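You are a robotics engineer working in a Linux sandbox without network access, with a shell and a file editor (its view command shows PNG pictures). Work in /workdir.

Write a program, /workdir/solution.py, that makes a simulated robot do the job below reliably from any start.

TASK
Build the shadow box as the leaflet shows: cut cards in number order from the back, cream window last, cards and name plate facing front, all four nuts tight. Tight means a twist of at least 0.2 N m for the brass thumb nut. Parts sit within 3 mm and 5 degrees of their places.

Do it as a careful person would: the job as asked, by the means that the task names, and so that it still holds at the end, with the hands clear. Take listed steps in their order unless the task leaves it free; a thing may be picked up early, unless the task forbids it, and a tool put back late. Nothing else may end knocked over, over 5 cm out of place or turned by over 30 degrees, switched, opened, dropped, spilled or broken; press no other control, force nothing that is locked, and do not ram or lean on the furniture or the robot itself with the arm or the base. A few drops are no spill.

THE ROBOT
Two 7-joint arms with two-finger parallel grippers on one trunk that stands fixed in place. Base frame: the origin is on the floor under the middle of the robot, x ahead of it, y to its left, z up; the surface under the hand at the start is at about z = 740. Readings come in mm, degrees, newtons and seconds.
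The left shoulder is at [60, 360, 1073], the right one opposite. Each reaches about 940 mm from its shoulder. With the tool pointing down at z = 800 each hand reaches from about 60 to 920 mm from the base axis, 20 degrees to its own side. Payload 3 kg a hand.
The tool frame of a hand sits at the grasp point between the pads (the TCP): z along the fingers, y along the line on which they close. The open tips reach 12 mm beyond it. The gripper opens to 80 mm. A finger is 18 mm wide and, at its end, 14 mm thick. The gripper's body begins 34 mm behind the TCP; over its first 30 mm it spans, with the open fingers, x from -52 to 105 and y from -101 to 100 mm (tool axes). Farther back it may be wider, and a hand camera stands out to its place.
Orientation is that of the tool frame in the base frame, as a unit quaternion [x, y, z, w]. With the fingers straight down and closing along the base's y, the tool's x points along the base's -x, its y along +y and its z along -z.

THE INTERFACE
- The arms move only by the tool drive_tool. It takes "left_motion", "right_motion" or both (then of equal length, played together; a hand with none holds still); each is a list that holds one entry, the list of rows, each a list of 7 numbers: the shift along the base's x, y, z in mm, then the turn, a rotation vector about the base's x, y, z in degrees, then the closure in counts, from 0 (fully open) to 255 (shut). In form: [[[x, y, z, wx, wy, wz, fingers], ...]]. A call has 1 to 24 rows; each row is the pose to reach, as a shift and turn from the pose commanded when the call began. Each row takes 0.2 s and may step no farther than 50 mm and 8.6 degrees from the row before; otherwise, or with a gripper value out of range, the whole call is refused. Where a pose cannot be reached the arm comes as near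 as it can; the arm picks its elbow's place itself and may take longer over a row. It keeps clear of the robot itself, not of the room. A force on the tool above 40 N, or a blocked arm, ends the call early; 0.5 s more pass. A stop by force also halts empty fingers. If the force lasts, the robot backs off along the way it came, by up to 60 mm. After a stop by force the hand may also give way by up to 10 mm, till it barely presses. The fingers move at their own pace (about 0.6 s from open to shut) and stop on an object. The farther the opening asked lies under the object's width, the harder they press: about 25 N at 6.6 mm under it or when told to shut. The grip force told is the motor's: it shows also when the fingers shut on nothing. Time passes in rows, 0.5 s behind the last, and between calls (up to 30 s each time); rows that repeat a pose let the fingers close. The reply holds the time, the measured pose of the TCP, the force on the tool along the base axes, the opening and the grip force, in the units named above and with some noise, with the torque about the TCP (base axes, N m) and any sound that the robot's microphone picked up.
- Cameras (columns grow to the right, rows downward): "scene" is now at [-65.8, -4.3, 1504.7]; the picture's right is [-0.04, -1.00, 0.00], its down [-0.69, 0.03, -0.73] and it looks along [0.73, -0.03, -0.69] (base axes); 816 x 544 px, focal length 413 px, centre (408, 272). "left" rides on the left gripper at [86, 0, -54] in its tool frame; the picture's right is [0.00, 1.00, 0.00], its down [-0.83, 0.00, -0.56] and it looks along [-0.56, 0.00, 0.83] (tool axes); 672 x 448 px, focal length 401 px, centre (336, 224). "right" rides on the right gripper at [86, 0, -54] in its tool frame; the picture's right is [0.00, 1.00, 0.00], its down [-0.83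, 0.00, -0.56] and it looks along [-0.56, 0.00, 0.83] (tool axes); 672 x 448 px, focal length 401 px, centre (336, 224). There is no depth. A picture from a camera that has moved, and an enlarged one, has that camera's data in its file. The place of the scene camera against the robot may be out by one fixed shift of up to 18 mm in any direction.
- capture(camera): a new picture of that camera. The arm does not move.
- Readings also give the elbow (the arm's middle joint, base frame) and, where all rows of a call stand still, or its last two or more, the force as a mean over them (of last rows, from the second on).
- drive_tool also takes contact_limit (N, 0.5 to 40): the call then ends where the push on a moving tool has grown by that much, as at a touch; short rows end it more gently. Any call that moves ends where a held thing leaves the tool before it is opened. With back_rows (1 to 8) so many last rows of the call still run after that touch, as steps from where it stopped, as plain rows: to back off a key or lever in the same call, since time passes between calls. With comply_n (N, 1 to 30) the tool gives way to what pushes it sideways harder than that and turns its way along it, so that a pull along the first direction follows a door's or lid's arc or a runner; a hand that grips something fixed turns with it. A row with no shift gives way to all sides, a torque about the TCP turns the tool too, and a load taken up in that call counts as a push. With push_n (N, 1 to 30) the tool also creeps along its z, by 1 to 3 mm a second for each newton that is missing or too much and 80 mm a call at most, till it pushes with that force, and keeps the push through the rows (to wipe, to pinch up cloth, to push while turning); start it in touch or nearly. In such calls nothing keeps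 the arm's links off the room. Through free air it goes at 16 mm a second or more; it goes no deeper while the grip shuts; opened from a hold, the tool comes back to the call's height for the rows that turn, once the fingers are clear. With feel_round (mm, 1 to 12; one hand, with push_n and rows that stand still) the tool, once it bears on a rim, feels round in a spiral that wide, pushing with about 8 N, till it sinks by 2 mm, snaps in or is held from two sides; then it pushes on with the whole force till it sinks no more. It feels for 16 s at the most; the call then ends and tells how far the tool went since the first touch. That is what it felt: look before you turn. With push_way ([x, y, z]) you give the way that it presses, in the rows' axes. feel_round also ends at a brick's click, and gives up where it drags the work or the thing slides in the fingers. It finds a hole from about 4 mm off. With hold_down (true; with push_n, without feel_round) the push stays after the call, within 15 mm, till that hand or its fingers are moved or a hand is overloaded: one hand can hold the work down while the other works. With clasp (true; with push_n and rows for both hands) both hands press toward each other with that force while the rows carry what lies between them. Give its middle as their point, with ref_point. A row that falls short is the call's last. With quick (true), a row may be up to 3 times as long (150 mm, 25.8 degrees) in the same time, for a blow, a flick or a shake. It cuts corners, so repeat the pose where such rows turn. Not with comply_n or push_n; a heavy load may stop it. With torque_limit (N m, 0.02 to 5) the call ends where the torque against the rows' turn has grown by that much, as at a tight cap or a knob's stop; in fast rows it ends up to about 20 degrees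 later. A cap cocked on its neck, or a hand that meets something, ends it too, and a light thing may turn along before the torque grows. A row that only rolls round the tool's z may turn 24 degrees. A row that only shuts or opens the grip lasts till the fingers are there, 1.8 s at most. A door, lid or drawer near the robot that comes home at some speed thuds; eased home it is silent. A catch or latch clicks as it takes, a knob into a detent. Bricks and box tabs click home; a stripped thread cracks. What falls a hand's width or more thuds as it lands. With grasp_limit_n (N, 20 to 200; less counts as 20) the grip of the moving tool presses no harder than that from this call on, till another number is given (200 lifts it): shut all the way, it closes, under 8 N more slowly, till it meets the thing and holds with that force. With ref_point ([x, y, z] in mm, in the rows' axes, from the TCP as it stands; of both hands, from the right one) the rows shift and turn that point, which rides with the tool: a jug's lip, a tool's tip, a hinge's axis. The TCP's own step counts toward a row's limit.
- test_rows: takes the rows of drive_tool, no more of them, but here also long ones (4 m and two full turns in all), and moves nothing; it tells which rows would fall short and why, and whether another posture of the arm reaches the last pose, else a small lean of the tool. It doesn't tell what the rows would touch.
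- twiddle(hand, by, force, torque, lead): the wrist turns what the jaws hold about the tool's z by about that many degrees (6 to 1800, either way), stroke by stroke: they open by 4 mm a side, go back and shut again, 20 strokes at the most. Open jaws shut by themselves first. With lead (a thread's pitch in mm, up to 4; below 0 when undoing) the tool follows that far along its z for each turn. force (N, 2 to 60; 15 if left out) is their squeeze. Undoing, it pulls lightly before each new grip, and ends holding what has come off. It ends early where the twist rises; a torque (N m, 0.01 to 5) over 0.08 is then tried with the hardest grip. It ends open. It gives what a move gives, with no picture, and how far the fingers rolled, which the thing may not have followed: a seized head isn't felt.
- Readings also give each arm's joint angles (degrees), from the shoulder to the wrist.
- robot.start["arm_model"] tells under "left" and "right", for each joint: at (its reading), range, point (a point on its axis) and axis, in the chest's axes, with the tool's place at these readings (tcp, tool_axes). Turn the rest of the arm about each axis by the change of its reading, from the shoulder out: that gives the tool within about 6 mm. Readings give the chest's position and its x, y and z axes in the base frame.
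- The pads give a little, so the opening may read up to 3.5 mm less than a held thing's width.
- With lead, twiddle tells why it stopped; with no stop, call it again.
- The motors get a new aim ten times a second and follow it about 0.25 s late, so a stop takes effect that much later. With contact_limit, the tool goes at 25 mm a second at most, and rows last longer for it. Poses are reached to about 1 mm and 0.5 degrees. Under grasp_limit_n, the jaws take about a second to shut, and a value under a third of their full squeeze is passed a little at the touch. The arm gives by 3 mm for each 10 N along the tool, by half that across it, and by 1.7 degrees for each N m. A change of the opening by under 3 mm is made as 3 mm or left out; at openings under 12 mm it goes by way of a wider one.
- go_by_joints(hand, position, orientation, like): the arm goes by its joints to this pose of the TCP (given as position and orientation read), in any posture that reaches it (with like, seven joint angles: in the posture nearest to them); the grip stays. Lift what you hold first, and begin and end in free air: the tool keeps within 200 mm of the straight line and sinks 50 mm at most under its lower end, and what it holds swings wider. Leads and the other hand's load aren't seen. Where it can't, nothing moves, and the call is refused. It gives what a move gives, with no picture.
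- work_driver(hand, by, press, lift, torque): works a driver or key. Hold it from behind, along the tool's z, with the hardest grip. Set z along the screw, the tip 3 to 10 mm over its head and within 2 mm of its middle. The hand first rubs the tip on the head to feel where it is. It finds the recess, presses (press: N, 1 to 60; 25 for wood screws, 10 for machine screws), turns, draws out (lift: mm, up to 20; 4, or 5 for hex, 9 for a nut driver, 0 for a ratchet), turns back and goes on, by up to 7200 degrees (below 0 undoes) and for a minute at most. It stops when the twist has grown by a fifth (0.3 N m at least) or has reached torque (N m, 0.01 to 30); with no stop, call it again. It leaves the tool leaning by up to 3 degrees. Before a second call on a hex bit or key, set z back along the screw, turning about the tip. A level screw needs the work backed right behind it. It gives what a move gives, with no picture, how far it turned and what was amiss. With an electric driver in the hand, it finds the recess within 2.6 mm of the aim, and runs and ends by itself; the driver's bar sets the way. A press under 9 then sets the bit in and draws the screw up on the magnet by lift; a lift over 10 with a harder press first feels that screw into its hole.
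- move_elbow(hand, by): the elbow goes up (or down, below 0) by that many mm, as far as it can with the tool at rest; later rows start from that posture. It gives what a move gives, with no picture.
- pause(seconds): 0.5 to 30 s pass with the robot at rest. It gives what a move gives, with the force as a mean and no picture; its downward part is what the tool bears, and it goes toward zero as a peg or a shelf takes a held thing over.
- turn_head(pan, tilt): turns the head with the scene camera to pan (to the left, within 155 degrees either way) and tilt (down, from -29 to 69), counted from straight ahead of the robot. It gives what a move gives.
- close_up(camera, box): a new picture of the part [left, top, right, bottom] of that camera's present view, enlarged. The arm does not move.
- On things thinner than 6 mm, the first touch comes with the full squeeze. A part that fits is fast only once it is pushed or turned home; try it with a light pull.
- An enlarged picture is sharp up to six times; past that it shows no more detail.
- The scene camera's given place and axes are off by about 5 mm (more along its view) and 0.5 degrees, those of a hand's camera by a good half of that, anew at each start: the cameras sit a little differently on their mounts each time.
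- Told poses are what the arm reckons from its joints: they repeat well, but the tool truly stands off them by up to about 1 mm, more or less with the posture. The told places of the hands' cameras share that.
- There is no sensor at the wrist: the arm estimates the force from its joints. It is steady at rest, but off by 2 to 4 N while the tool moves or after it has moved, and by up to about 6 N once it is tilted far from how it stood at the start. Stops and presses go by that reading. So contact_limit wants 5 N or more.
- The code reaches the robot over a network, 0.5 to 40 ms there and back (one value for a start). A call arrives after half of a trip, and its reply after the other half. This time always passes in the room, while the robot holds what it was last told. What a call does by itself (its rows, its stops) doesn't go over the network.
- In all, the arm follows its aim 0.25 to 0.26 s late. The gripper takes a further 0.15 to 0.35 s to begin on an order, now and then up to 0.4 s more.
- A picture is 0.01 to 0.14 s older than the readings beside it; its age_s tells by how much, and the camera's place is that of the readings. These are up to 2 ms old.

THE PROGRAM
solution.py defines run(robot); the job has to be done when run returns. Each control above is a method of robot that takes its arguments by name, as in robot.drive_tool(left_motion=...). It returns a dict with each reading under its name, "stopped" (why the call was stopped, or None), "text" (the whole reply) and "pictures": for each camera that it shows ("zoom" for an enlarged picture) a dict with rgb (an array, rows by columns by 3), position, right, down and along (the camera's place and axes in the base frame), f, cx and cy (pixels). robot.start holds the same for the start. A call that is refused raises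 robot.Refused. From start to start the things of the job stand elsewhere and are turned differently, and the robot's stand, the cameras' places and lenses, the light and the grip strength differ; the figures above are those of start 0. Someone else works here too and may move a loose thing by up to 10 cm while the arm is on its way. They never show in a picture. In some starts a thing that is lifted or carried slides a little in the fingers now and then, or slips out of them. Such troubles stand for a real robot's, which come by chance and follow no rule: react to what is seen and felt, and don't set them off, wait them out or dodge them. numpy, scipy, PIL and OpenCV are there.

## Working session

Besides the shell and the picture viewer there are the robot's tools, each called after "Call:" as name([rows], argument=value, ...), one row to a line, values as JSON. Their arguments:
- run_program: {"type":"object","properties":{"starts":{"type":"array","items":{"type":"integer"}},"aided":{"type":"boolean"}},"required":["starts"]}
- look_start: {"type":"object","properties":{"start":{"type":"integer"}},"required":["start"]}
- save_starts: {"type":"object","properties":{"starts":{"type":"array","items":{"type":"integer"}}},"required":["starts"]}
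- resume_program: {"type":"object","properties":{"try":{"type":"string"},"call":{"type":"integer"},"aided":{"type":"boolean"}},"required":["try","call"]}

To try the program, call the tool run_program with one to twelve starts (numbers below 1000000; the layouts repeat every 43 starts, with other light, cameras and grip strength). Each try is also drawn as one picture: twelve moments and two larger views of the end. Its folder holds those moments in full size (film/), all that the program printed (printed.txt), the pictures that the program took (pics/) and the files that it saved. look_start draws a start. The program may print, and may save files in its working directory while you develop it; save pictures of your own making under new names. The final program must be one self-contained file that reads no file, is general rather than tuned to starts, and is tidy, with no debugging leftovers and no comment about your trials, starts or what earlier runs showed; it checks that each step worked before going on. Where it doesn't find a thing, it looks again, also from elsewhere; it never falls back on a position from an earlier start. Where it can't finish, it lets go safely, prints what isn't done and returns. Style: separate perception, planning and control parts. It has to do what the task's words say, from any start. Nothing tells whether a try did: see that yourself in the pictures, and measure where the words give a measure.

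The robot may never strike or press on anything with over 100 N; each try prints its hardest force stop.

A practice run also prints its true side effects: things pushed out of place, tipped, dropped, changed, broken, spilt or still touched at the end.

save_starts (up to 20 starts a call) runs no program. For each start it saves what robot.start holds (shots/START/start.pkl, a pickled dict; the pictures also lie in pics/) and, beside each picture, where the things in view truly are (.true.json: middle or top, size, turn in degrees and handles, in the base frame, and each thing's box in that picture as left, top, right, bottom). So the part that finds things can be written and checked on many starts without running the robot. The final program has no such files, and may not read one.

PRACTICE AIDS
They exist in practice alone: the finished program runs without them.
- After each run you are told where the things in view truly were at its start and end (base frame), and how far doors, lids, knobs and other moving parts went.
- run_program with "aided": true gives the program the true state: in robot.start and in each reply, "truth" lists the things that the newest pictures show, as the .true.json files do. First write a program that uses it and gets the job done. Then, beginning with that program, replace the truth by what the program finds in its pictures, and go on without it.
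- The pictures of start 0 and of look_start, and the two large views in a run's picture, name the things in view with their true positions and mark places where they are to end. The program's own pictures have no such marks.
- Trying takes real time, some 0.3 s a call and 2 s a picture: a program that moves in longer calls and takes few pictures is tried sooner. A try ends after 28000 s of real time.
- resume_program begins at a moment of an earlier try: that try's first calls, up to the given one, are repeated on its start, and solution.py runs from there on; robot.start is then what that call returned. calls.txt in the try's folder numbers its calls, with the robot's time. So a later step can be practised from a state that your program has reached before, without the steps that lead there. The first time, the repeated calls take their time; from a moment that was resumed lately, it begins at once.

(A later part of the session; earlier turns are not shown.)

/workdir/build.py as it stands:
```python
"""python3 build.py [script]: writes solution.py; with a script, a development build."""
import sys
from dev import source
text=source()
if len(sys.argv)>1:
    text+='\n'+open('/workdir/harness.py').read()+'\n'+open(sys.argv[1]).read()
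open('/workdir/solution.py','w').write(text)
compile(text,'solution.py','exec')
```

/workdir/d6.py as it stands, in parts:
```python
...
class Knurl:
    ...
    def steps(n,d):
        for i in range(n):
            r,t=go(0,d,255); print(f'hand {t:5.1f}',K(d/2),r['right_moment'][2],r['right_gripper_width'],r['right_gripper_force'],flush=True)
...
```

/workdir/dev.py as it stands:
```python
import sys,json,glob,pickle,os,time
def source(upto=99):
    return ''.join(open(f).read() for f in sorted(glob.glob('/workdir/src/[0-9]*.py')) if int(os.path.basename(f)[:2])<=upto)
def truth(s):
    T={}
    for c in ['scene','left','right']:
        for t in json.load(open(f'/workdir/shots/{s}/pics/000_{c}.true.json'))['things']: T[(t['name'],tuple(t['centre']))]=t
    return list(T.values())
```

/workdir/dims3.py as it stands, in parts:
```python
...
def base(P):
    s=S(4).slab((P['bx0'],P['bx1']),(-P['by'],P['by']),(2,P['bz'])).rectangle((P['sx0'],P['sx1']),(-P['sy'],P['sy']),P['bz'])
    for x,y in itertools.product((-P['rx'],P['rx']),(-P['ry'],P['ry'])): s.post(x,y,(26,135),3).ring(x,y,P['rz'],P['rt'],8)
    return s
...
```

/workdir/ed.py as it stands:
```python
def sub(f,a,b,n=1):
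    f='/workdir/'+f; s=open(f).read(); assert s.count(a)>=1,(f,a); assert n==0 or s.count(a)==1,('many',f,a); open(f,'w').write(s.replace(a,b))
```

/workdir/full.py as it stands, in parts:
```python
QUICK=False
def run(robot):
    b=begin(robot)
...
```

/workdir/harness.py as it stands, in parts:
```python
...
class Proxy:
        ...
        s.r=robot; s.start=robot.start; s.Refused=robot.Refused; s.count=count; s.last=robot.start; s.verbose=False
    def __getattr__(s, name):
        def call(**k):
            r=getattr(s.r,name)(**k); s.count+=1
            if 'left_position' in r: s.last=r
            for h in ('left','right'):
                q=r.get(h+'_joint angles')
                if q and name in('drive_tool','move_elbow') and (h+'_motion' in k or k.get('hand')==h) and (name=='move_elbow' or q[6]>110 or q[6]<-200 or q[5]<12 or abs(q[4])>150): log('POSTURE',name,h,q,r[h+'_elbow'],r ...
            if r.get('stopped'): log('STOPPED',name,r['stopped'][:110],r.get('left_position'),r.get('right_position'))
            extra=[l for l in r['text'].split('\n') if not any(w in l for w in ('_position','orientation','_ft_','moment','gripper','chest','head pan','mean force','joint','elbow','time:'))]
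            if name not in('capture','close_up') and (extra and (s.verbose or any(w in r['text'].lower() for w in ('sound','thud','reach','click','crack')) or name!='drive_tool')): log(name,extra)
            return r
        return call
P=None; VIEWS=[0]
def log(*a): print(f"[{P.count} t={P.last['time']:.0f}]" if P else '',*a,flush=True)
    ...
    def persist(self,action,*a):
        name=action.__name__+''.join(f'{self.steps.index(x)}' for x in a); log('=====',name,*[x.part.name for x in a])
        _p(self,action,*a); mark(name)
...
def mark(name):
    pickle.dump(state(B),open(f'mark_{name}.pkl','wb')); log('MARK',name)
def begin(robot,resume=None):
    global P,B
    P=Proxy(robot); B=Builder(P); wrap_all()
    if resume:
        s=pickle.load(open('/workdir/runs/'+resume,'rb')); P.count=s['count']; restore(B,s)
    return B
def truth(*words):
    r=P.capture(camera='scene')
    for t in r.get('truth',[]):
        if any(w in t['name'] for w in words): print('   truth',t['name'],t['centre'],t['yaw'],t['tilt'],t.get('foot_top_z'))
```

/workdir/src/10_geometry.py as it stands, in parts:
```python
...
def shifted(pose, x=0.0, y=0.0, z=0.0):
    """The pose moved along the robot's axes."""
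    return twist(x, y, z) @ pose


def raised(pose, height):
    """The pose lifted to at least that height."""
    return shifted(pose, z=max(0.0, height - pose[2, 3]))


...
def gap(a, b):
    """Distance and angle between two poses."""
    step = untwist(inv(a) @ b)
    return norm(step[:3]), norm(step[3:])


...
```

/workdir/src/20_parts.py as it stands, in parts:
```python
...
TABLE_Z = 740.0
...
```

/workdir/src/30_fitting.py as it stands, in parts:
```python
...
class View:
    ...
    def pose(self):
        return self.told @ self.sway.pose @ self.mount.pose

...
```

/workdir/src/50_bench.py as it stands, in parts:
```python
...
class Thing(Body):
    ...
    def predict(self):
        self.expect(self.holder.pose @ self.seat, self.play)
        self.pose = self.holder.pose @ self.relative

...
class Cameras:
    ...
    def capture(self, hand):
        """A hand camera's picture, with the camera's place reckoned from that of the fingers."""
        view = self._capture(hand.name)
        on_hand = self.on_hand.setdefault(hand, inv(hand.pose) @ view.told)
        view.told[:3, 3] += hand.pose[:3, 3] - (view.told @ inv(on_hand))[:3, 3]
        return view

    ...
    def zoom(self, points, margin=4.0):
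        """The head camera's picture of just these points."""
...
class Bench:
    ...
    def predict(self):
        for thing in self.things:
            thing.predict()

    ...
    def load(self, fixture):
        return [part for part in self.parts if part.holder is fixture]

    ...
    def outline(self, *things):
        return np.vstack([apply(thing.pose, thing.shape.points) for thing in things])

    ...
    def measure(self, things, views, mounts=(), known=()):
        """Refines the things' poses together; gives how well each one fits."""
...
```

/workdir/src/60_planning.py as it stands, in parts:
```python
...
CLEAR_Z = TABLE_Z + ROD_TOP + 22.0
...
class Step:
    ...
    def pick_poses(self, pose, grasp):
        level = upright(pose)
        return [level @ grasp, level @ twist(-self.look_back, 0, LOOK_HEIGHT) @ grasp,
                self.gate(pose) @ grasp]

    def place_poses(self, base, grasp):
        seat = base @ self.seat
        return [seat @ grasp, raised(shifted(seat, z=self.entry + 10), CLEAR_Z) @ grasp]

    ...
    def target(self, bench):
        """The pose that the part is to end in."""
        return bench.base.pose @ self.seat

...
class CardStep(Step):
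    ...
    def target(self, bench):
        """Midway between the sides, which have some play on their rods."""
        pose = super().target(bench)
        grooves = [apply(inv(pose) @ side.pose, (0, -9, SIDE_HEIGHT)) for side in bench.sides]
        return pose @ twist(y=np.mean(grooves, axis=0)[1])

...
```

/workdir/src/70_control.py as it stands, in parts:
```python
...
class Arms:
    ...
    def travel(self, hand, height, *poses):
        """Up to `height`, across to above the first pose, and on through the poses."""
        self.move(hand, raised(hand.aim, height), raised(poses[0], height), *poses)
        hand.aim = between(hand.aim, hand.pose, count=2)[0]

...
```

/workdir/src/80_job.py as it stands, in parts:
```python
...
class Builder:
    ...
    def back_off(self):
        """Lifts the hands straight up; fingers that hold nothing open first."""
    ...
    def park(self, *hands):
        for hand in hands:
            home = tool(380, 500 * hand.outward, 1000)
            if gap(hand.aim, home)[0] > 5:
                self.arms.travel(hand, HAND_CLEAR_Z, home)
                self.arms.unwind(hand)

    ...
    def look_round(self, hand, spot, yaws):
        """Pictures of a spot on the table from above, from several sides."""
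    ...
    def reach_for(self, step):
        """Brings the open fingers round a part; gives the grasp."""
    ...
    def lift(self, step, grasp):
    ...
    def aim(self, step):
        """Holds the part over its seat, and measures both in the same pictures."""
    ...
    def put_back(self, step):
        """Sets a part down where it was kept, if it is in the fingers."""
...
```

```bash
cd /workdir; cat mont.py off.py; python3 mont.py runs/042_start74/pics/067_scene.png runs/042_start74/pics/074_zoom.png runs/042_start74/pics/076_right.png runs/042_start74/pics/079_right.png
```

```text
import sys,cv2,numpy as np
def mont(files,cols,out='/tmp/a.png',scale=1.0):
    ims=[cv2.imread(f) if isinstance(f,str) else f for f in files]
    if scale!=1: ims=[cv2.resize(i,None,fx=scale,fy=scale,interpolation=cv2.INTER_AREA) for i in ims]
    H=max(i.shape[0] for i in ims);W=max(i.shape[1] for i in ims)
    rows=(len(ims)+cols-1)//cols
    o=np.zeros((rows*H,cols*W,3),np.uint8)
    for k,i in enumerate(ims): o[k//cols*H:k//cols*H+i.shape[0],k%cols*W:k%cols*W+i.shape[1]]=i
    cv2.imwrite(out,o)
if __name__=='__main__':
    mont(sys.argv[4:],int(sys.argv[2]),sys.argv[1],float(sys.argv[3]))
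"""offline helpers: load a saved view with its state"""
import pickle,cv2,numpy as np
from dev import source
exec(source()); exec(open('/workdir/harness.py').read())
class Fake:
    Refused=Exception
    start=pickle.load(open('/workdir/shots/26/start.pkl','rb'))
def builder(s=26):
    f=Fake(); f.start=pickle.load(open(f'/workdir/shots/{s}/start.pkl','rb')); return Builder(f)
def loadview(b,path,setstate=True):
    d=pickle.load(open(path,'rb'))
    if setstate: restore(b,d['state'])
    pic=dict(d['picture']); pic['rgb']=cv2.imdecode(pic['rgb'],1)
    v=View(pic,b.cameras.mounts[d['camera']],(0.4,0.4,0.4,0.04,0.04,0.04),d['blocks']); v.tag=path.split('/')[-1][:-4]
    if d['camera']!='scene':
        h=getattr(b.arms,d['camera']); v.hand=h
        v.told[:3,3]+=d['state']['hands'][h.name][2][:3,3]-(v.told@inv(b.cameras.on_hand.setdefault(h,inv(d['state']['hands'][h.name][2])@v.told)))[:3,3]
    return vTraceback (most recent call last):
  File "/workdir/mont.py", line 11, in <module>
    mont(sys.argv[4:],int(sys.argv[2]),sys.argv[1],float(sys.argv[3]))
                      ~~~^^^^^^^^^^^^^
ValueError: invalid literal for int() with base 10: 'runs/042_start74/pics/074_zoom.png'
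```

```bash
cd /workdir; grep MARK runs/042_start74/printed.txt; cat > e4.py <<'E'
def run(robot):
    b=begin(robot,'042_start74/mark_bring_base.pkl')
    for i in (8,3,11,6,9,4,8,3,15,13,1,14):
        step=b.steps[i]; log('=====','install%d'%i,step.part.name)
        try:
            b.lift(step,b.reach_for(step))
            hover=raised(shifted(step.target(b.bench),z=step.entry+10),CLEAR_Z)
            b.arms.travel(step.hand,0,hover@inv(step.part.relative))
            b.bench.predict()
            b.bench.measure([step.part],[b.cameras.zoom(b.bench.outline(step.part)),b.cameras.capture(step.hand)])
            b.put_back(step)
        except Setback as s:
            b.back_off(); b.park(*b.arms.hands); truth('card','side','plate')
E
python3 build.py e4.py
```

```text
[29 t=52] MARK survey
[41 t=93] MARK bring_base
```

Call:
resume_program(try="042_start74", call=41, aided=true)

```text
start 74: the program ran to its end; ended at 381 s after 208 calls; force stops 0; side effects: shadow card3 on the floor; shadow card5 on the floor; shadow card8 on the floor; shadow card2 is still touched; picture: runs/043_start74/film.png
truly, at the start (base frame, mm): shadow box base middle [757.0, -200.0, 814.0], turned -92.0 degrees; grooved side middle [765.0, -28.0, 808.0], turned 90.0 degrees; grooved side middle [765.0, -569.0, 814.0], turned -90.0 degrees; blue cut card middle [837.0, 87.0, 807.0], turned -90.0 degrees; yellow cut card middle [672.0, 87.0, 807.0], turned -90.0 degrees; purple cut card middle [767.0, 87.0, 807.0], turned -90.0 degrees; teal cut card middle [885.0, 87.0, 807.0], turned -90.0 degrees; beige cut card middle [720.0, 87.0, 807.0], turned -90.0 degrees; brown cut card middle [814.0, 87.0, 807.0], turned -90.0 degrees; red cut card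 middle [649.0, 87.0, 807.0], turned -90.0 degrees; white cut card middle [743.0, 87.0, 807.0], turned -90.0 degrees; pink cut card middle [861.0, 87.0, 807.0], turned -90.0 degrees; green cut card middle [696.0, 87.0, 808.0], turned -90.0 degrees; cream window card middle [790.0, 87.0, 808.0], turned -90.0 degrees; clear top plate middle [813.0, -438.0, 784.0], turned -90.0 degrees; brass name plate middle [660.0, -438.0, 769.0], turned -90.0 degrees
truly, at the end (base frame, mm): shadow box base middle [466.0, -190.0, 814.0], turned -90.0 degrees; grooved side middle [765.0, -28.0, 808.0], turned 90.0 degrees; grooved side middle [766.0, -569.0, 814.0], turned -90.0 degrees; blue cut card middle [838.0, 87.0, 807.0], turned -90.0 degrees; yellow cut card middle [381.0, 500.0, 942.0], turned 0.0 degrees; purple cut card middle [417.0, 489.0, 3.0], turned 17.0 degrees; teal cut card middle [885.0, 87.0, 807.0], turned -90.0 degrees; beige cut card middle [420.0, 491.0, 1.0], turned 172.0 degrees; brown cut card middle [814.0, 87.0, 807.0], turned -90.0 degrees; red cut card middle [647.0, 88.0, 807.0], turned -90.0 degrees; white cut card middle [530.0, 672.0, 1.0], turned -19.0 degrees; pink cut card middle [861.0, 87.0, 807.0], turned -90.0 degrees; green cut card middle [691.0, 88.0, 807.0], turned -90.0 degrees; cream window card middle [790.0, 87.0, 808.0], turned -90.0 degrees; clear top plate middle [814.0, -438.0, 784.0], turned -90.0 degrees; brass name plate middle [660.0, -438.0, 769.0], turned -90.0 degrees
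5  0.    0.29 -0.  ]
[208 t=328] POSTURE drive_tool right [-9.4, 32.2, 8.0, 126.5, 43.9, -4.0, -47.8] [296.2, -387.1, 1297.0] [653.9, -438.2, 806.9]
[209 t=330] POSTURE drive_tool right [-11.9, 34.9, 10.7, 125.6, 43.6, -6.1, -48.7] [305.1, -395.9, 1286.0] [653.8, -438.2, 790.3]
[209 t=330] STOPPED drive_tool stopped in row 5 (right hand): the force on the tool changed by as much as was asked; the commanded pose now l [379.7, 499.9, 999.9] [653.8, -438.2, 790.3]
[210 t=331] POSTURE drive_tool right [-13.2, 36.1, 12.0, 125.2, 43.2, -7.0, -49.3] [309.1, -401.1, 1281.1] [653.7, -437.6, 783.6]
[210 t=331] feel limit 6 left 0.4 force [ 1.1 -0.2 -0.9] at [ 653.7 -437.6  783.6]
[211 t=332] POSTURE drive_tool right [-13.2, 36.1, 12.0, 125.2, 43.2, -6.9, -49.3] [309.1, -401.1, 1281.1] [653.7, -437.6, 783.6]
[212 t=333] POSTURE drive_tool right [-13.2, 36.1, 12.0, 125.2, 43.2, -6.9, -49.3] [309.1, -401.1, 1281.1] [653.7, -437.6, 783.6]
[213 t=334] POSTURE drive_tool right [-6.5, 28.6, 4.6, 127.9, 42.2, -1.1, -45.7] [282.8, -378.9, 1310.9] [654.1, -438.0, 828.9]
[213 t=334] ===== install1 right side
[216 t=337] track tray () ['0215_scene', '0216_right'] 0.93 [ 813.23 -437.64    0.07] moved [-1.    0.08  0.01] 0.2s
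[216 t=337] measure ['0215_scene', '0216_right'] sway [-0.14 -0.29 -0.26] [-0.12 -0.02  0.16]
       right side 0.98 [ 0.07 -0.04 -0.06 -0.06 -0.09 -0.02]
       tray 0.93 [-0.23  0.04  0.    0.    0.    0.04]
[218 t=340] feel limit 8 left 0.6 force [ 1.2  0.7 -0.9] at [ 765.7 -568.3  862.9]
[221 t=343] grip [(23.9, 21.8)]
[226 t=350] measure ['0225_scene', '0226_right'] sway [ 0.1  -0.16  0.06] [ 0.13 -0.15 -0.01]
       right side 1.0 [ 0.65  0.   -0.08  0.04  0.05  0.05]
[228 t=355] feel limit 6 left 0.6 force [ 4.9  1.3 -2.7] at [ 766.  -568.5  862.7]
[231 t=358] ===== install14 top plate
[234 t=361] track tray () ['0233_scene', '0234_right'] 0.93 [ 813.47 -437.81    0.08] moved [ 0.48 -0.21 -0.02] 0.1s
[234 t=361] measure ['0233_scene', '0234_right'] sway [-0.19 -0.28 -0.62] [-0.22  0.21  0.23]
       top plate 0.91 [-0.01  0.05  0.15  0.03  0.   -0.02]
       tray 0.96 [ 0.05 -0.04  0.    0.    0.    0.  ]
[236 t=364] feel limit 8 left 0.6 force [ 1.2  0.6 -0.4] at [ 812.8 -437.4  795.3]
[239 t=367] grip [(21.7, 22.4)]
[244 t=373] measure ['0243_scene', '0244_right'] sway [-0.11 -0.02 -0.02] [-0.06 -0.01 -0.03]
       top plate 0.95 [ 0.1  -0.08 -0.82 -0.06 -0.19 -0.06]
[246 t=378] feel limit 6 left 0.2 force [ 1.6  0.7 -4.6] at [ 813.8 -437.6  795.3]
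```

```bash
cd /workdir; grep -v "POSTURE\|truth\|track" runs/043_start74/printed.txt | cut -c1-210 | head -130
```

```text
[41 t=93] ===== install8 red card 7
[46 t=102] measure ['0045_scene', '0046_left'] sway [-0.13 -0.03  0.01] [-0.31 -0.41  0.83]
       red card 7 1.0 [-0.21 -0.28  0.01 -0.03  0.38 -0.1 ]
       rack 0.93 [-0.01 -0.21  0.    0.    0.   -0.03]
       yellow card 2 0.94 [-0.08 -0.29  0.15 -0.03  0.26 -0.24]
[48 t=106] feel limit 8 left -0.1 force [-1.   0.9  0.6] at [649.1  87.7 864.2]
[51 t=108] grip [(1.3, 22.1)]
[56 t=115] measure ['0055_scene', '0056_left'] sway [-0.11 -0.22  0.08] [-0.04  0.    0.12]
       red card 7 0.98 [-0.41 -0.14 -0.69 -0.07  0.41  0.04]
[58 t=121] STOPPED drive_tool stopped in row 5 (left hand): the force on the tool changed by as much as was asked; the commanded pose now li [646.8, 88.0, 877.8] [379.6, -500.1, 999.9]
[59 t=122] STOPPED drive_tool stopped in row 3 (left hand): the force on the tool changed by as much as was asked; the commanded pose now li [645.8, 88.1, 877.8] [379.6, -500.2, 999.9]
[59 t=122] feel limit 6 left 12.6 force [-1.2  0.3  1.9] at [645.8  88.1 877.8]
[62 t=125] ===== install3 yellow card 2
[65 t=127] measure ['0064_scene', '0065_left'] sway [-0.24  0.2  -0.11] [-0.2   1.69 -1.16]
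       yellow card 2 0.63 [-0.08  0.08 -0.01  0.03  0.54  0.04]
       rack 0.88 [-0.18 -0.01  0.    0.    0.    0.01]
       red card 7 0.54 [ 0.21  0.45 -0.01 -0.    4.66  0.14]
       green card 10 0.91 [-0.39 -0.03  0.18 -0.06  0.14 -0.15]
[67 t=130] feel limit 5 left 0.2 force [-1.1  0.4  1.5] at [673.   87.8 873.7]
[68 t=131] SETBACK another card leaned against the yellow card 2
[73 t=138] ===== install11 green card 10
[76 t=142] measure ['0075_scene', '0076_left'] sway [-0.12 -0.21  0.27] [-0.19 -0.36  0.55]
       green card 10 0.98 [-0.19 -0.2  -0.04  0.    0.59  0.03]
       rack 0.94 [ 0.31 -0.23  0.    0.    0.   -0.04]
       yellow card 2 0.92 [-0.33 -0.21 -0.12 -0.02  0.76 -0.  ]
       beige card 5 0.91 [-0.45 -0.45  0.17  0.02  0.73 -0.1 ]
[78 t=146] feel limit 8 left 0.0 force [-0.7  0.7  0.6] at [695.9  62.  864.4]
[81 t=148] grip [(1.3, 22.4)]
[86 t=157] measure ['0085_scene', '0086_left'] sway [-0.05 -0.21  0.05] [ 0.03 -0.05  0.1 ]
       green card 10 0.98 [-0.47 -0.79 -1.16 -0.29  0.48 -0.08]
[88 t=162] STOPPED drive_tool stopped in row 4 (left hand): the force on the tool changed by as much as was asked; the commanded pose now li [694.4, 62.1, 878.3] [379.4, -500.1, 999.9]
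[89 t=163] STOPPED drive_tool stopped in row 3 (left hand): the force on the tool changed by as much as was asked; the commanded pose now li [693.3, 61.9, 878.3] [379.4, -500.2, 999.9]
[89 t=163] feel limit 6 left 12.8 force [ 0.3 -0.5  0.7] at [693.3  61.9 878.3]
[92 t=167] ===== install6 beige card 5
[95 t=169] measure ['0094_scene', '0095_left'] sway [-0.24  0.04  0.35] [-0.06 -0.22  1.15]
       beige card 5 0.98 [-0.08  0.09  0.   -0.03  0.21 -0.07]
       rack 0.93 [ 0.27 -0.11  0.    0.    0.   -0.02]
       white card 8 0.94 [-0.67 -0.12  0.05 -0.01  0.76 -0.18]
       green card 10 0.98 [ 0.62  0.59  0.11  0.03 -5.14  0.07]
[97 t=173] feel limit 8 left -0.3 force [-0.2  1.   1.4] at [721.4  62.1 864.2]
[100 t=175] grip [(1.3, 22.0)]
[103 t=182] drive_tool ['left hand out of reach, approached as far as the arm can: row 12 (row 12: the arm is stretched; short by 31.0 mm and 0.0 degrees)']
[103 t=182] SETBACK the left hand fell short
[108 t=189] ===== install9 white card 8
[109 t=193] drive_tool ['heard: thud, thud, thud']
[111 t=193] measure ['0110_scene', '0111_left'] sway [-0.18 -0.09  0.56] [ 0.13 -0.27  0.85]
       white card 8 0.98 [ 0.41  0.    0.04 -0.03  0.22 -0.02]
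       rack 0.93 [ 0.45  0.    0.    0.    0.   -0.05]
       purple card 3 0.98 [-0.66 -0.5   0.11 -0.07  0.85 -0.13]
[113 t=196] feel limit 8 left 0.6 force [0.7 0.8 1.3] at [744.   36.3 865.1]
[116 t=199] grip [(1.4, 22.1)]
[119 t=206] drive_tool ['left hand out of reach, approached as far as the arm can: row 12 (row 12: the arm is stretched; short by 7.0 mm and 0.0 degrees)']
[119 t=206] SETBACK the left hand fell short
[124 t=213] ===== install4 purple card 3
[125 t=217] drive_tool ['heard: thud, thud']
[127 t=217] measure ['0126_scene', '0127_left'] sway [-0.35  0.02  0.15] [-0.34 -0.43 -0.19]
       purple card 3 0.94 [ 0.4  -0.91  0.06  0.01 -0.08 -0.02]
       rack 0.93 [-0.29  0.67  0.    0.    0.   -0.01]
       cream window 1.0 [ 0.5  -1.23 -0.18  0.04  0.09 -0.16]
[129 t=220] feel limit 8 left -0.3 force [-0.3  0.5  0.8] at [767.   35.3 864.2]
[132 t=222] grip [(1.4, 21.6)]
[135 t=229] drive_tool ['left hand out of reach, approached as far as the arm can: row 10 (row 10: the arm is stretched; short by 42.0 mm and 0.0 degrees)']
[135 t=229] SETBACK the left hand fell short
[140 t=236] ===== install8 red card 7
[141 t=240] drive_tool ['heard: thud']
[143 t=240] measure ['0142_scene', '0143_left'] sway [-0.18 -0.09  0.18] [-0.49 -0.29  0.71]
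       red card 7 0.97 [-0.04 -0.22 -0.11  0.01 -9.2  -0.18]
       rack 0.93 [-0.03 -0.31  0.    0.    0.   -0.01]
       yellow card 2 0.88 [ 0.23 -0.43  0.15  0.01 -0.23 -0.06]
[145 t=243] feel limit 8 left -0.3 force [-0.8 -0.2  1.8] at [641.5  88.7 863.9]
[148 t=246] grip [(1.5, 22.0)]
[153 t=253] measure ['0152_scene', '0153_left'] sway [-0.15 -0.05  0.01] [0.2  0.09 0.1 ]
       red card 7 0.98 [-0.59 -0.98 -0.42 -0.07  0.62  0.08]
[155 t=259] feel limit 6 left 0.4 force [-0.5  0.5  0.5] at [645.9  88.8 865.3]
[158 t=262] ===== install3 yellow card 2
[161 t=264] measure ['0160_scene', '0161_left'] sway [-0.12 -0.26  0.24] [ 0.05 -0.3   0.59]
       yellow card 2 0.94 [ 0.08 -0.32 -0.08  0.01  0.32  0.02]
       rack 0.98 [ 0.45 -0.37  0.    0.    0.   -0.  ]
       red card 7 0.97 [ 0.05  0.09 -0.1   0.01 -1.47 -0.04]
       green card 10 0.99 [-0.49 -0.47 -0.   -0.03  0.7  -0.12]
[163 t=268] feel limit 8 left 0.4 force [-1.1  1.   0.8] at [676.3  88.4 864.7]
[166 t=270] grip [(1.4, 21.6)]
[169 t=277] drive_tool ['left hand out of reach, approached as far as the arm can: row 11 (row 11: the arm is stretched; short by 20.0 mm and 0.0 degrees)']
[169 t=277] SETBACK the left hand fell short
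[174 t=284] ===== install15 nut 1
[178 t=290] measure ['0177_scene', '0178_right'] sway [-0.06 -0.16 -0.43] [-0.03 -0.14 -0.19]
       nut 1 0.93 [ 0.01  0.04 -0.13  0.08  0.01 -0.  ]
       tray 0.93 [-0.36 -0.05  0.    0.    0.    0.02]
[180 t=293] feel limit 8 left 0.7 force [0.7 1.8 0.2] at [ 708.9 -371.6  773.4]
[183 t=296] grip [(24.9, 21.9)]
[186 t=300] STOPPED drive_tool stopped in row 3 (right hand): the held thing left the tool; the commanded pose is now the measured one [379.6, 500.9, 999.5] [658.0, -292.2, 926.1]
[186 t=300] drive_tool ['heard: thud', 'stopped in row 3 (right hand): the held thing left the tool; the commanded pose is now the measured one']
[186 t=300] SETBACK stopped in row 3 (right hand): the held thing left the tool; the commanded pose is now the measured one
[194 t=310] ===== install13 name plate
[197 t=312] measure ['0196_scene', '0197_right'] sway [-0.08  0.01 -0.49] [-0.17  0.31  0.36]
       name plate 0.99 [ 0.18 -0.09  0.1  -0.   -0.95 -0.03]
       tray 0.83 [ 0.2  -0.    0.    0.    0.   -0.01]
[199 t=316] feel limit 8 left 0.1 force [ 3.3  1.2 -0.1] at [ 653.6 -438.   783.5]
[202 t=319] grip [(69.3, 22.4)]
[207 t=325] measure ['0206_scene', '0207_right'] sway [0. 0. 0.] [0.02 0.05 0.1 ]
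       name plate 0.94 [-0.7  -0.04  0.05  0.    0.29 -0.  ]
[209 t=330] STOPPED drive_tool stopped in row 5 (right hand): the force on the tool changed by as much as was asked; the commanded pose now l [379.7, 499.9, 999.9] [653.8, -438.2, 790.3]
[210 t=331] feel limit 6 left 0.4 force [ 1.1 -0.2 -0.9] at [ 653.7 -437.6  783.6]
[213 t=334] ===== install1 right side
[216 t=337] measure ['0215_scene', '0216_right'] sway [-0.14 -0.29 -0.26] [-0.12 -0.02  0.16]
       right side 0.98 [ 0.07 -0.04 -0.06 -0.06 -0.09 -0.02]
       tray 0.93 [-0.23  0.04  0.    0.    0.    0.04]
[218 t=340] feel limit 8 left 0.6 force [ 1.2  0.7 -0.9] at [ 765.7 -568.3  862.9]
[221 t=343] grip [(23.9, 21.8)]
[226 t=350] measure ['0225_scene', '0226_right'] sway [ 0.1  -0.16  0.06] [ 0.13 -0.15 -0.01]
       right side 1.0 [ 0.65  0.   -0.08  0.04  0.05  0.05]
[228 t=355] feel limit 6 left 0.6 force [ 4.9  1.3 -2.7] at [ 766.  -568.5  862.7]
[231 t=358] ===== install14 top plate
[234 t=361] measure ['0233_scene', '0234_right'] sway [-0.19 -0.28 -0.62] [-0.22  0.21  0.23]
       top plate 0.91 [-0.01  0.05  0.15  0.03  0.   -0.02]
       tray 0.96 [ 0.05 -0.04  0.    0.    0.    0.  ]
[236 t=364] feel limit 8 left 0.6 force [ 1.2  0.6 -0.4] at [ 812.8 -437.4  795.3]
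[239 t=367] grip [(21.7, 22.4)]
[244 t=373] measure ['0243_scene', '0244_right'] sway [-0.11 -0.02 -0.02] [-0.06 -0.01 -0.03]
       top plate 0.95 [ 0.1  -0.08 -0.82 -0.06 -0.19 -0.06]
[246 t=378] feel limit 6 left 0.2 force [ 1.6  0.7 -4.6] at [ 813.8 -437.6  795.3]
```

View /workdir/runs/043_start74/film.png

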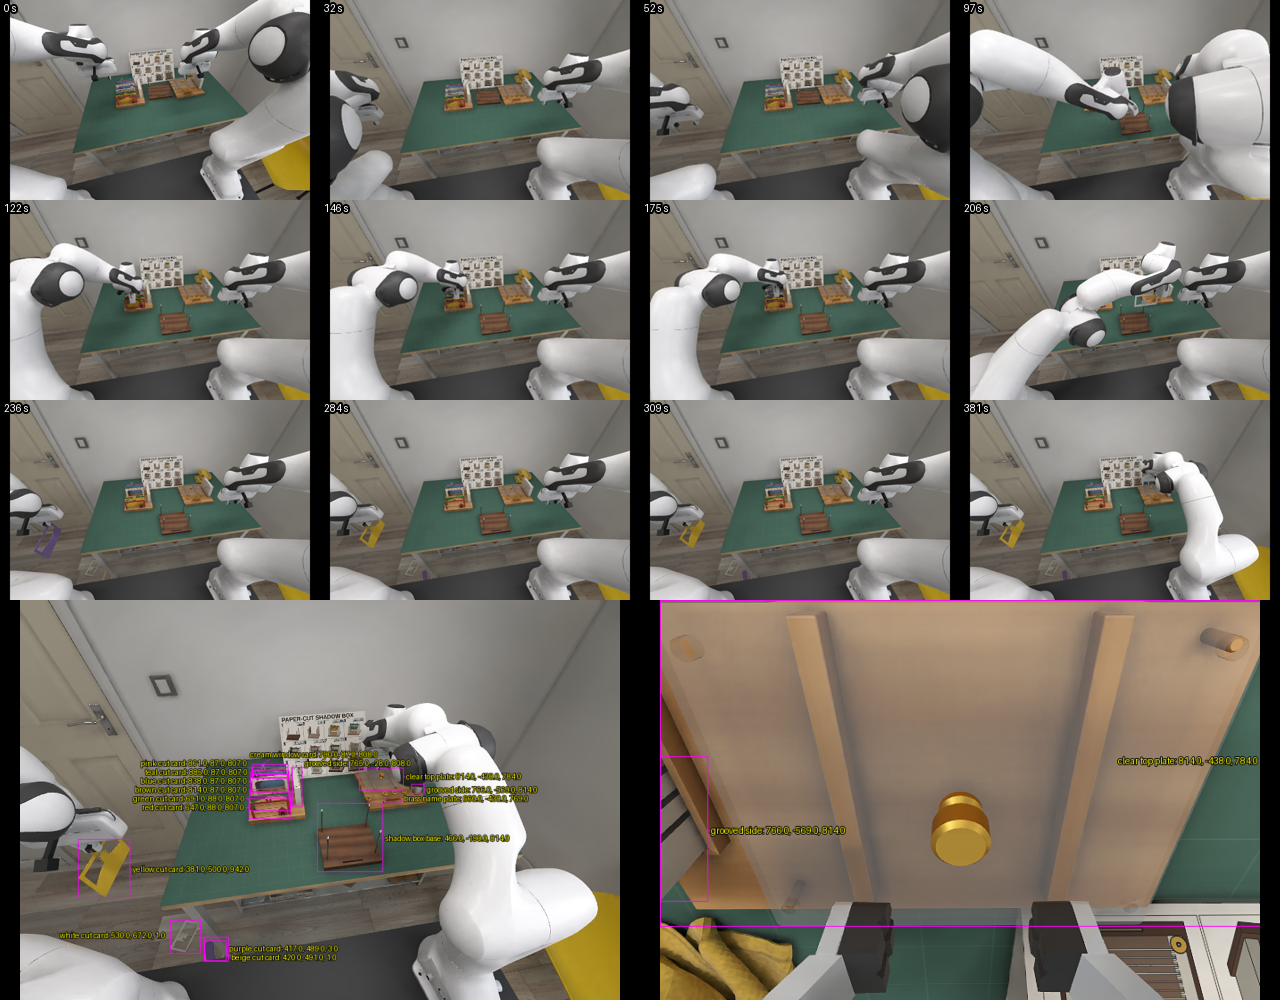

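```bash
cd /workdir; python3 - <<'E'
from ed import sub
sub('harness.py','''            r=getattr(s.r,name)(**k); s.count+=1
''','''            r=s.dropping(k) if name=='drive_tool' and s.drop else None
            if r is None: r=getattr(s.r,name)(**k)
            s.count+=1
''')
sub('harness.py','''    def __getattr__(s, name):
''','''    drop=None
    def dropping(s,k):
        """practice only: lets go of the held thing after s.drop[1] mm of carrying"""
        hand,left,width=s.drop; key=hand+'_motion'
        if key not in k or k[key][0][0][6]!=255: return None
        rows=[list(x) for x in k[key][0]]; at=np.zeros(3)
        for i,row in enumerate(rows):
            left-=norm(row[:3]-at); at=np.array(row[:3])
            if left<=0: break
        else: s.drop=hand,left,width; return None
        s.drop=None; rows=rows[:i+3]
        for row in rows[max(0,i-1):]: row[6]=max(0,int(255*(1-(width+9)/80)))
        s.r.drive_tool(**{key:[rows]}); r=s.r.drive_tool(**{key:[[[0,0,0,0,0,0,255]]]}); s.count+=1
        r=dict(r); r['stopped']='the held thing left the tool (practice)'; return r
    def __getattr__(s, name):
''')
sub('harness.py','''QUICK=False
''','''def plan_drops(shares):
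    """shares: {step number: share of the carry after which the part is let go}"""
    _l=Builder.lift
    def lift(self,step,grasp):
        i=self.steps.index(step)
        if i in shares:
            level,_,gate=step.pick_poses(step.part.pose,grasp); end=step.place_poses(self.bench.base.pose,grasp)[1]
            total=gap(level,gate)[0]+gap(gate,end)[0]; d=max(30,shares.pop(i)*total)
            P.drop=step.hand.name,d,step.width; log('will drop',step.part.name,'after',round(d),'of',round(total))
        return _l(self,step,grasp)
    Builder.lift=lift
def seeded(robot): return np.random.default_rng(int(abs(robot.start['right_position'][0]*1000+robot.start['pictures']['scene']['f']*7777))%100000)
QUICK=False
''')
E
cat > e5.py <<'E'
def run(robot):
    b=begin(robot); rng=seeded(robot)
    order=[0,1,[13,14][rng.integers(2)]]
    plan_drops({i:rng.uniform(0.2,0.95) for i in order})
    b.persist(b.survey); b.persist(b.bring_base); out=[]
    for i in order:
        step=b.steps[i]; log('=====','install%d'%i,step.part.name)
        try:
            b.lift(step,b.reach_for(step)); b.aim(step); P.drop=None; b.put_back(step); continue
        except Setback as s:
            b.back_off()
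        if not step.part.lost: continue
        b.park(*b.arms.hands); mark('drop%d'%i); spot=step.part.pose[:3,3].copy(); spot[2]=TABLE_Z+40
        views=[b.cameras.zoom([spot+(x,y,0) for x in (-170,170) for y in (-170,170)],0)]+b.look_round(step.hand,spot,(-60,20,100))
        r=P.capture(camera='scene'); T=[t for t in r['truth'] if 'card' not in t['name']]
        pickle.dump(dict(views=[v.tag for v in views],truth=T,step=i),open('drop%d.pkl'%i,'wb'))
        t=min([t for t in T if ['side','side','name','top'][min(i,i-11 if i>1 else i)] in t['name']],key=lambda t:norm(t['centre'][:2]-spot[:2]))
        out.append(f"{step.part.name} from {spot[:2]} -> {t['centre']} yaw {t['yaw']} tilt {t['tilt']}")
    print('.'*1500); print(*out,sep='\n')
E
python3 build.py e5.py; python3 -c "
import json;d=json.load(open('shots/0/pics/000_scene.true.json'));print(json.dumps(d)[:900])"
```

```text
{"time_s": 0.0, "things": [{"name": "shadow box base", "centre": [723.0, 22.0, 814.0], "size": [206.0, 176.0, 149.0], "yaw": -170.0, "tilt": 0, "foot_top_z": [740.0, 889.0], "box": [347, 206, 428, 309]}, {"name": "grooved side", "centre": [715.0, 172.0, 808.0], "size": [24.0, 150.0, 112.0], "yaw": 90.0, "tilt": 0, "foot_top_z": [752.0, 864.0], "box": [312, 223, 334, 293]}, {"name": "grooved side", "centre": [715.0, -369.0, 814.0], "size": [24.0, 150.0, 112.0], "yaw": -90.0, "tilt": 0, "foot_top_z": [758.0, 870.0], "box": [524, 215, 559, 286]}, {"name": "blue cut card", "centre": [787.0, 287.0, 807.0], "size": [154.0, 2.0, 111.0], "yaw": -90.0, "tilt": 2, "foot_top_z": [752.0, 863.0], "box": [249, 226, 314, 255]}, {"name": "yellow cut card", "centre": [622.0, 287.0, 807.0], "size": [154.0, 2.0, 111.0], "yaw": -90.0, "tilt": 2, "foot_top_z": [752.0, 863.0], "box": [232, 269, 307, 302]}, {"Traceback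 (most recent call last):
  File "<stdin>", line 24, in <module>
  File "/workdir/ed.py", line 2, in sub
    f='/workdir/'+f; s=open(f).read(); assert s.count(a)>=1,(f,a); assert n==0 or s.count(a)==1,('many',f,a); open(f,'w').write(s.replace(a,b))
                                              ^^^^^^^^^^^^^
AssertionError: ('/workdir/harness.py', 'QUICK=False\n')
```

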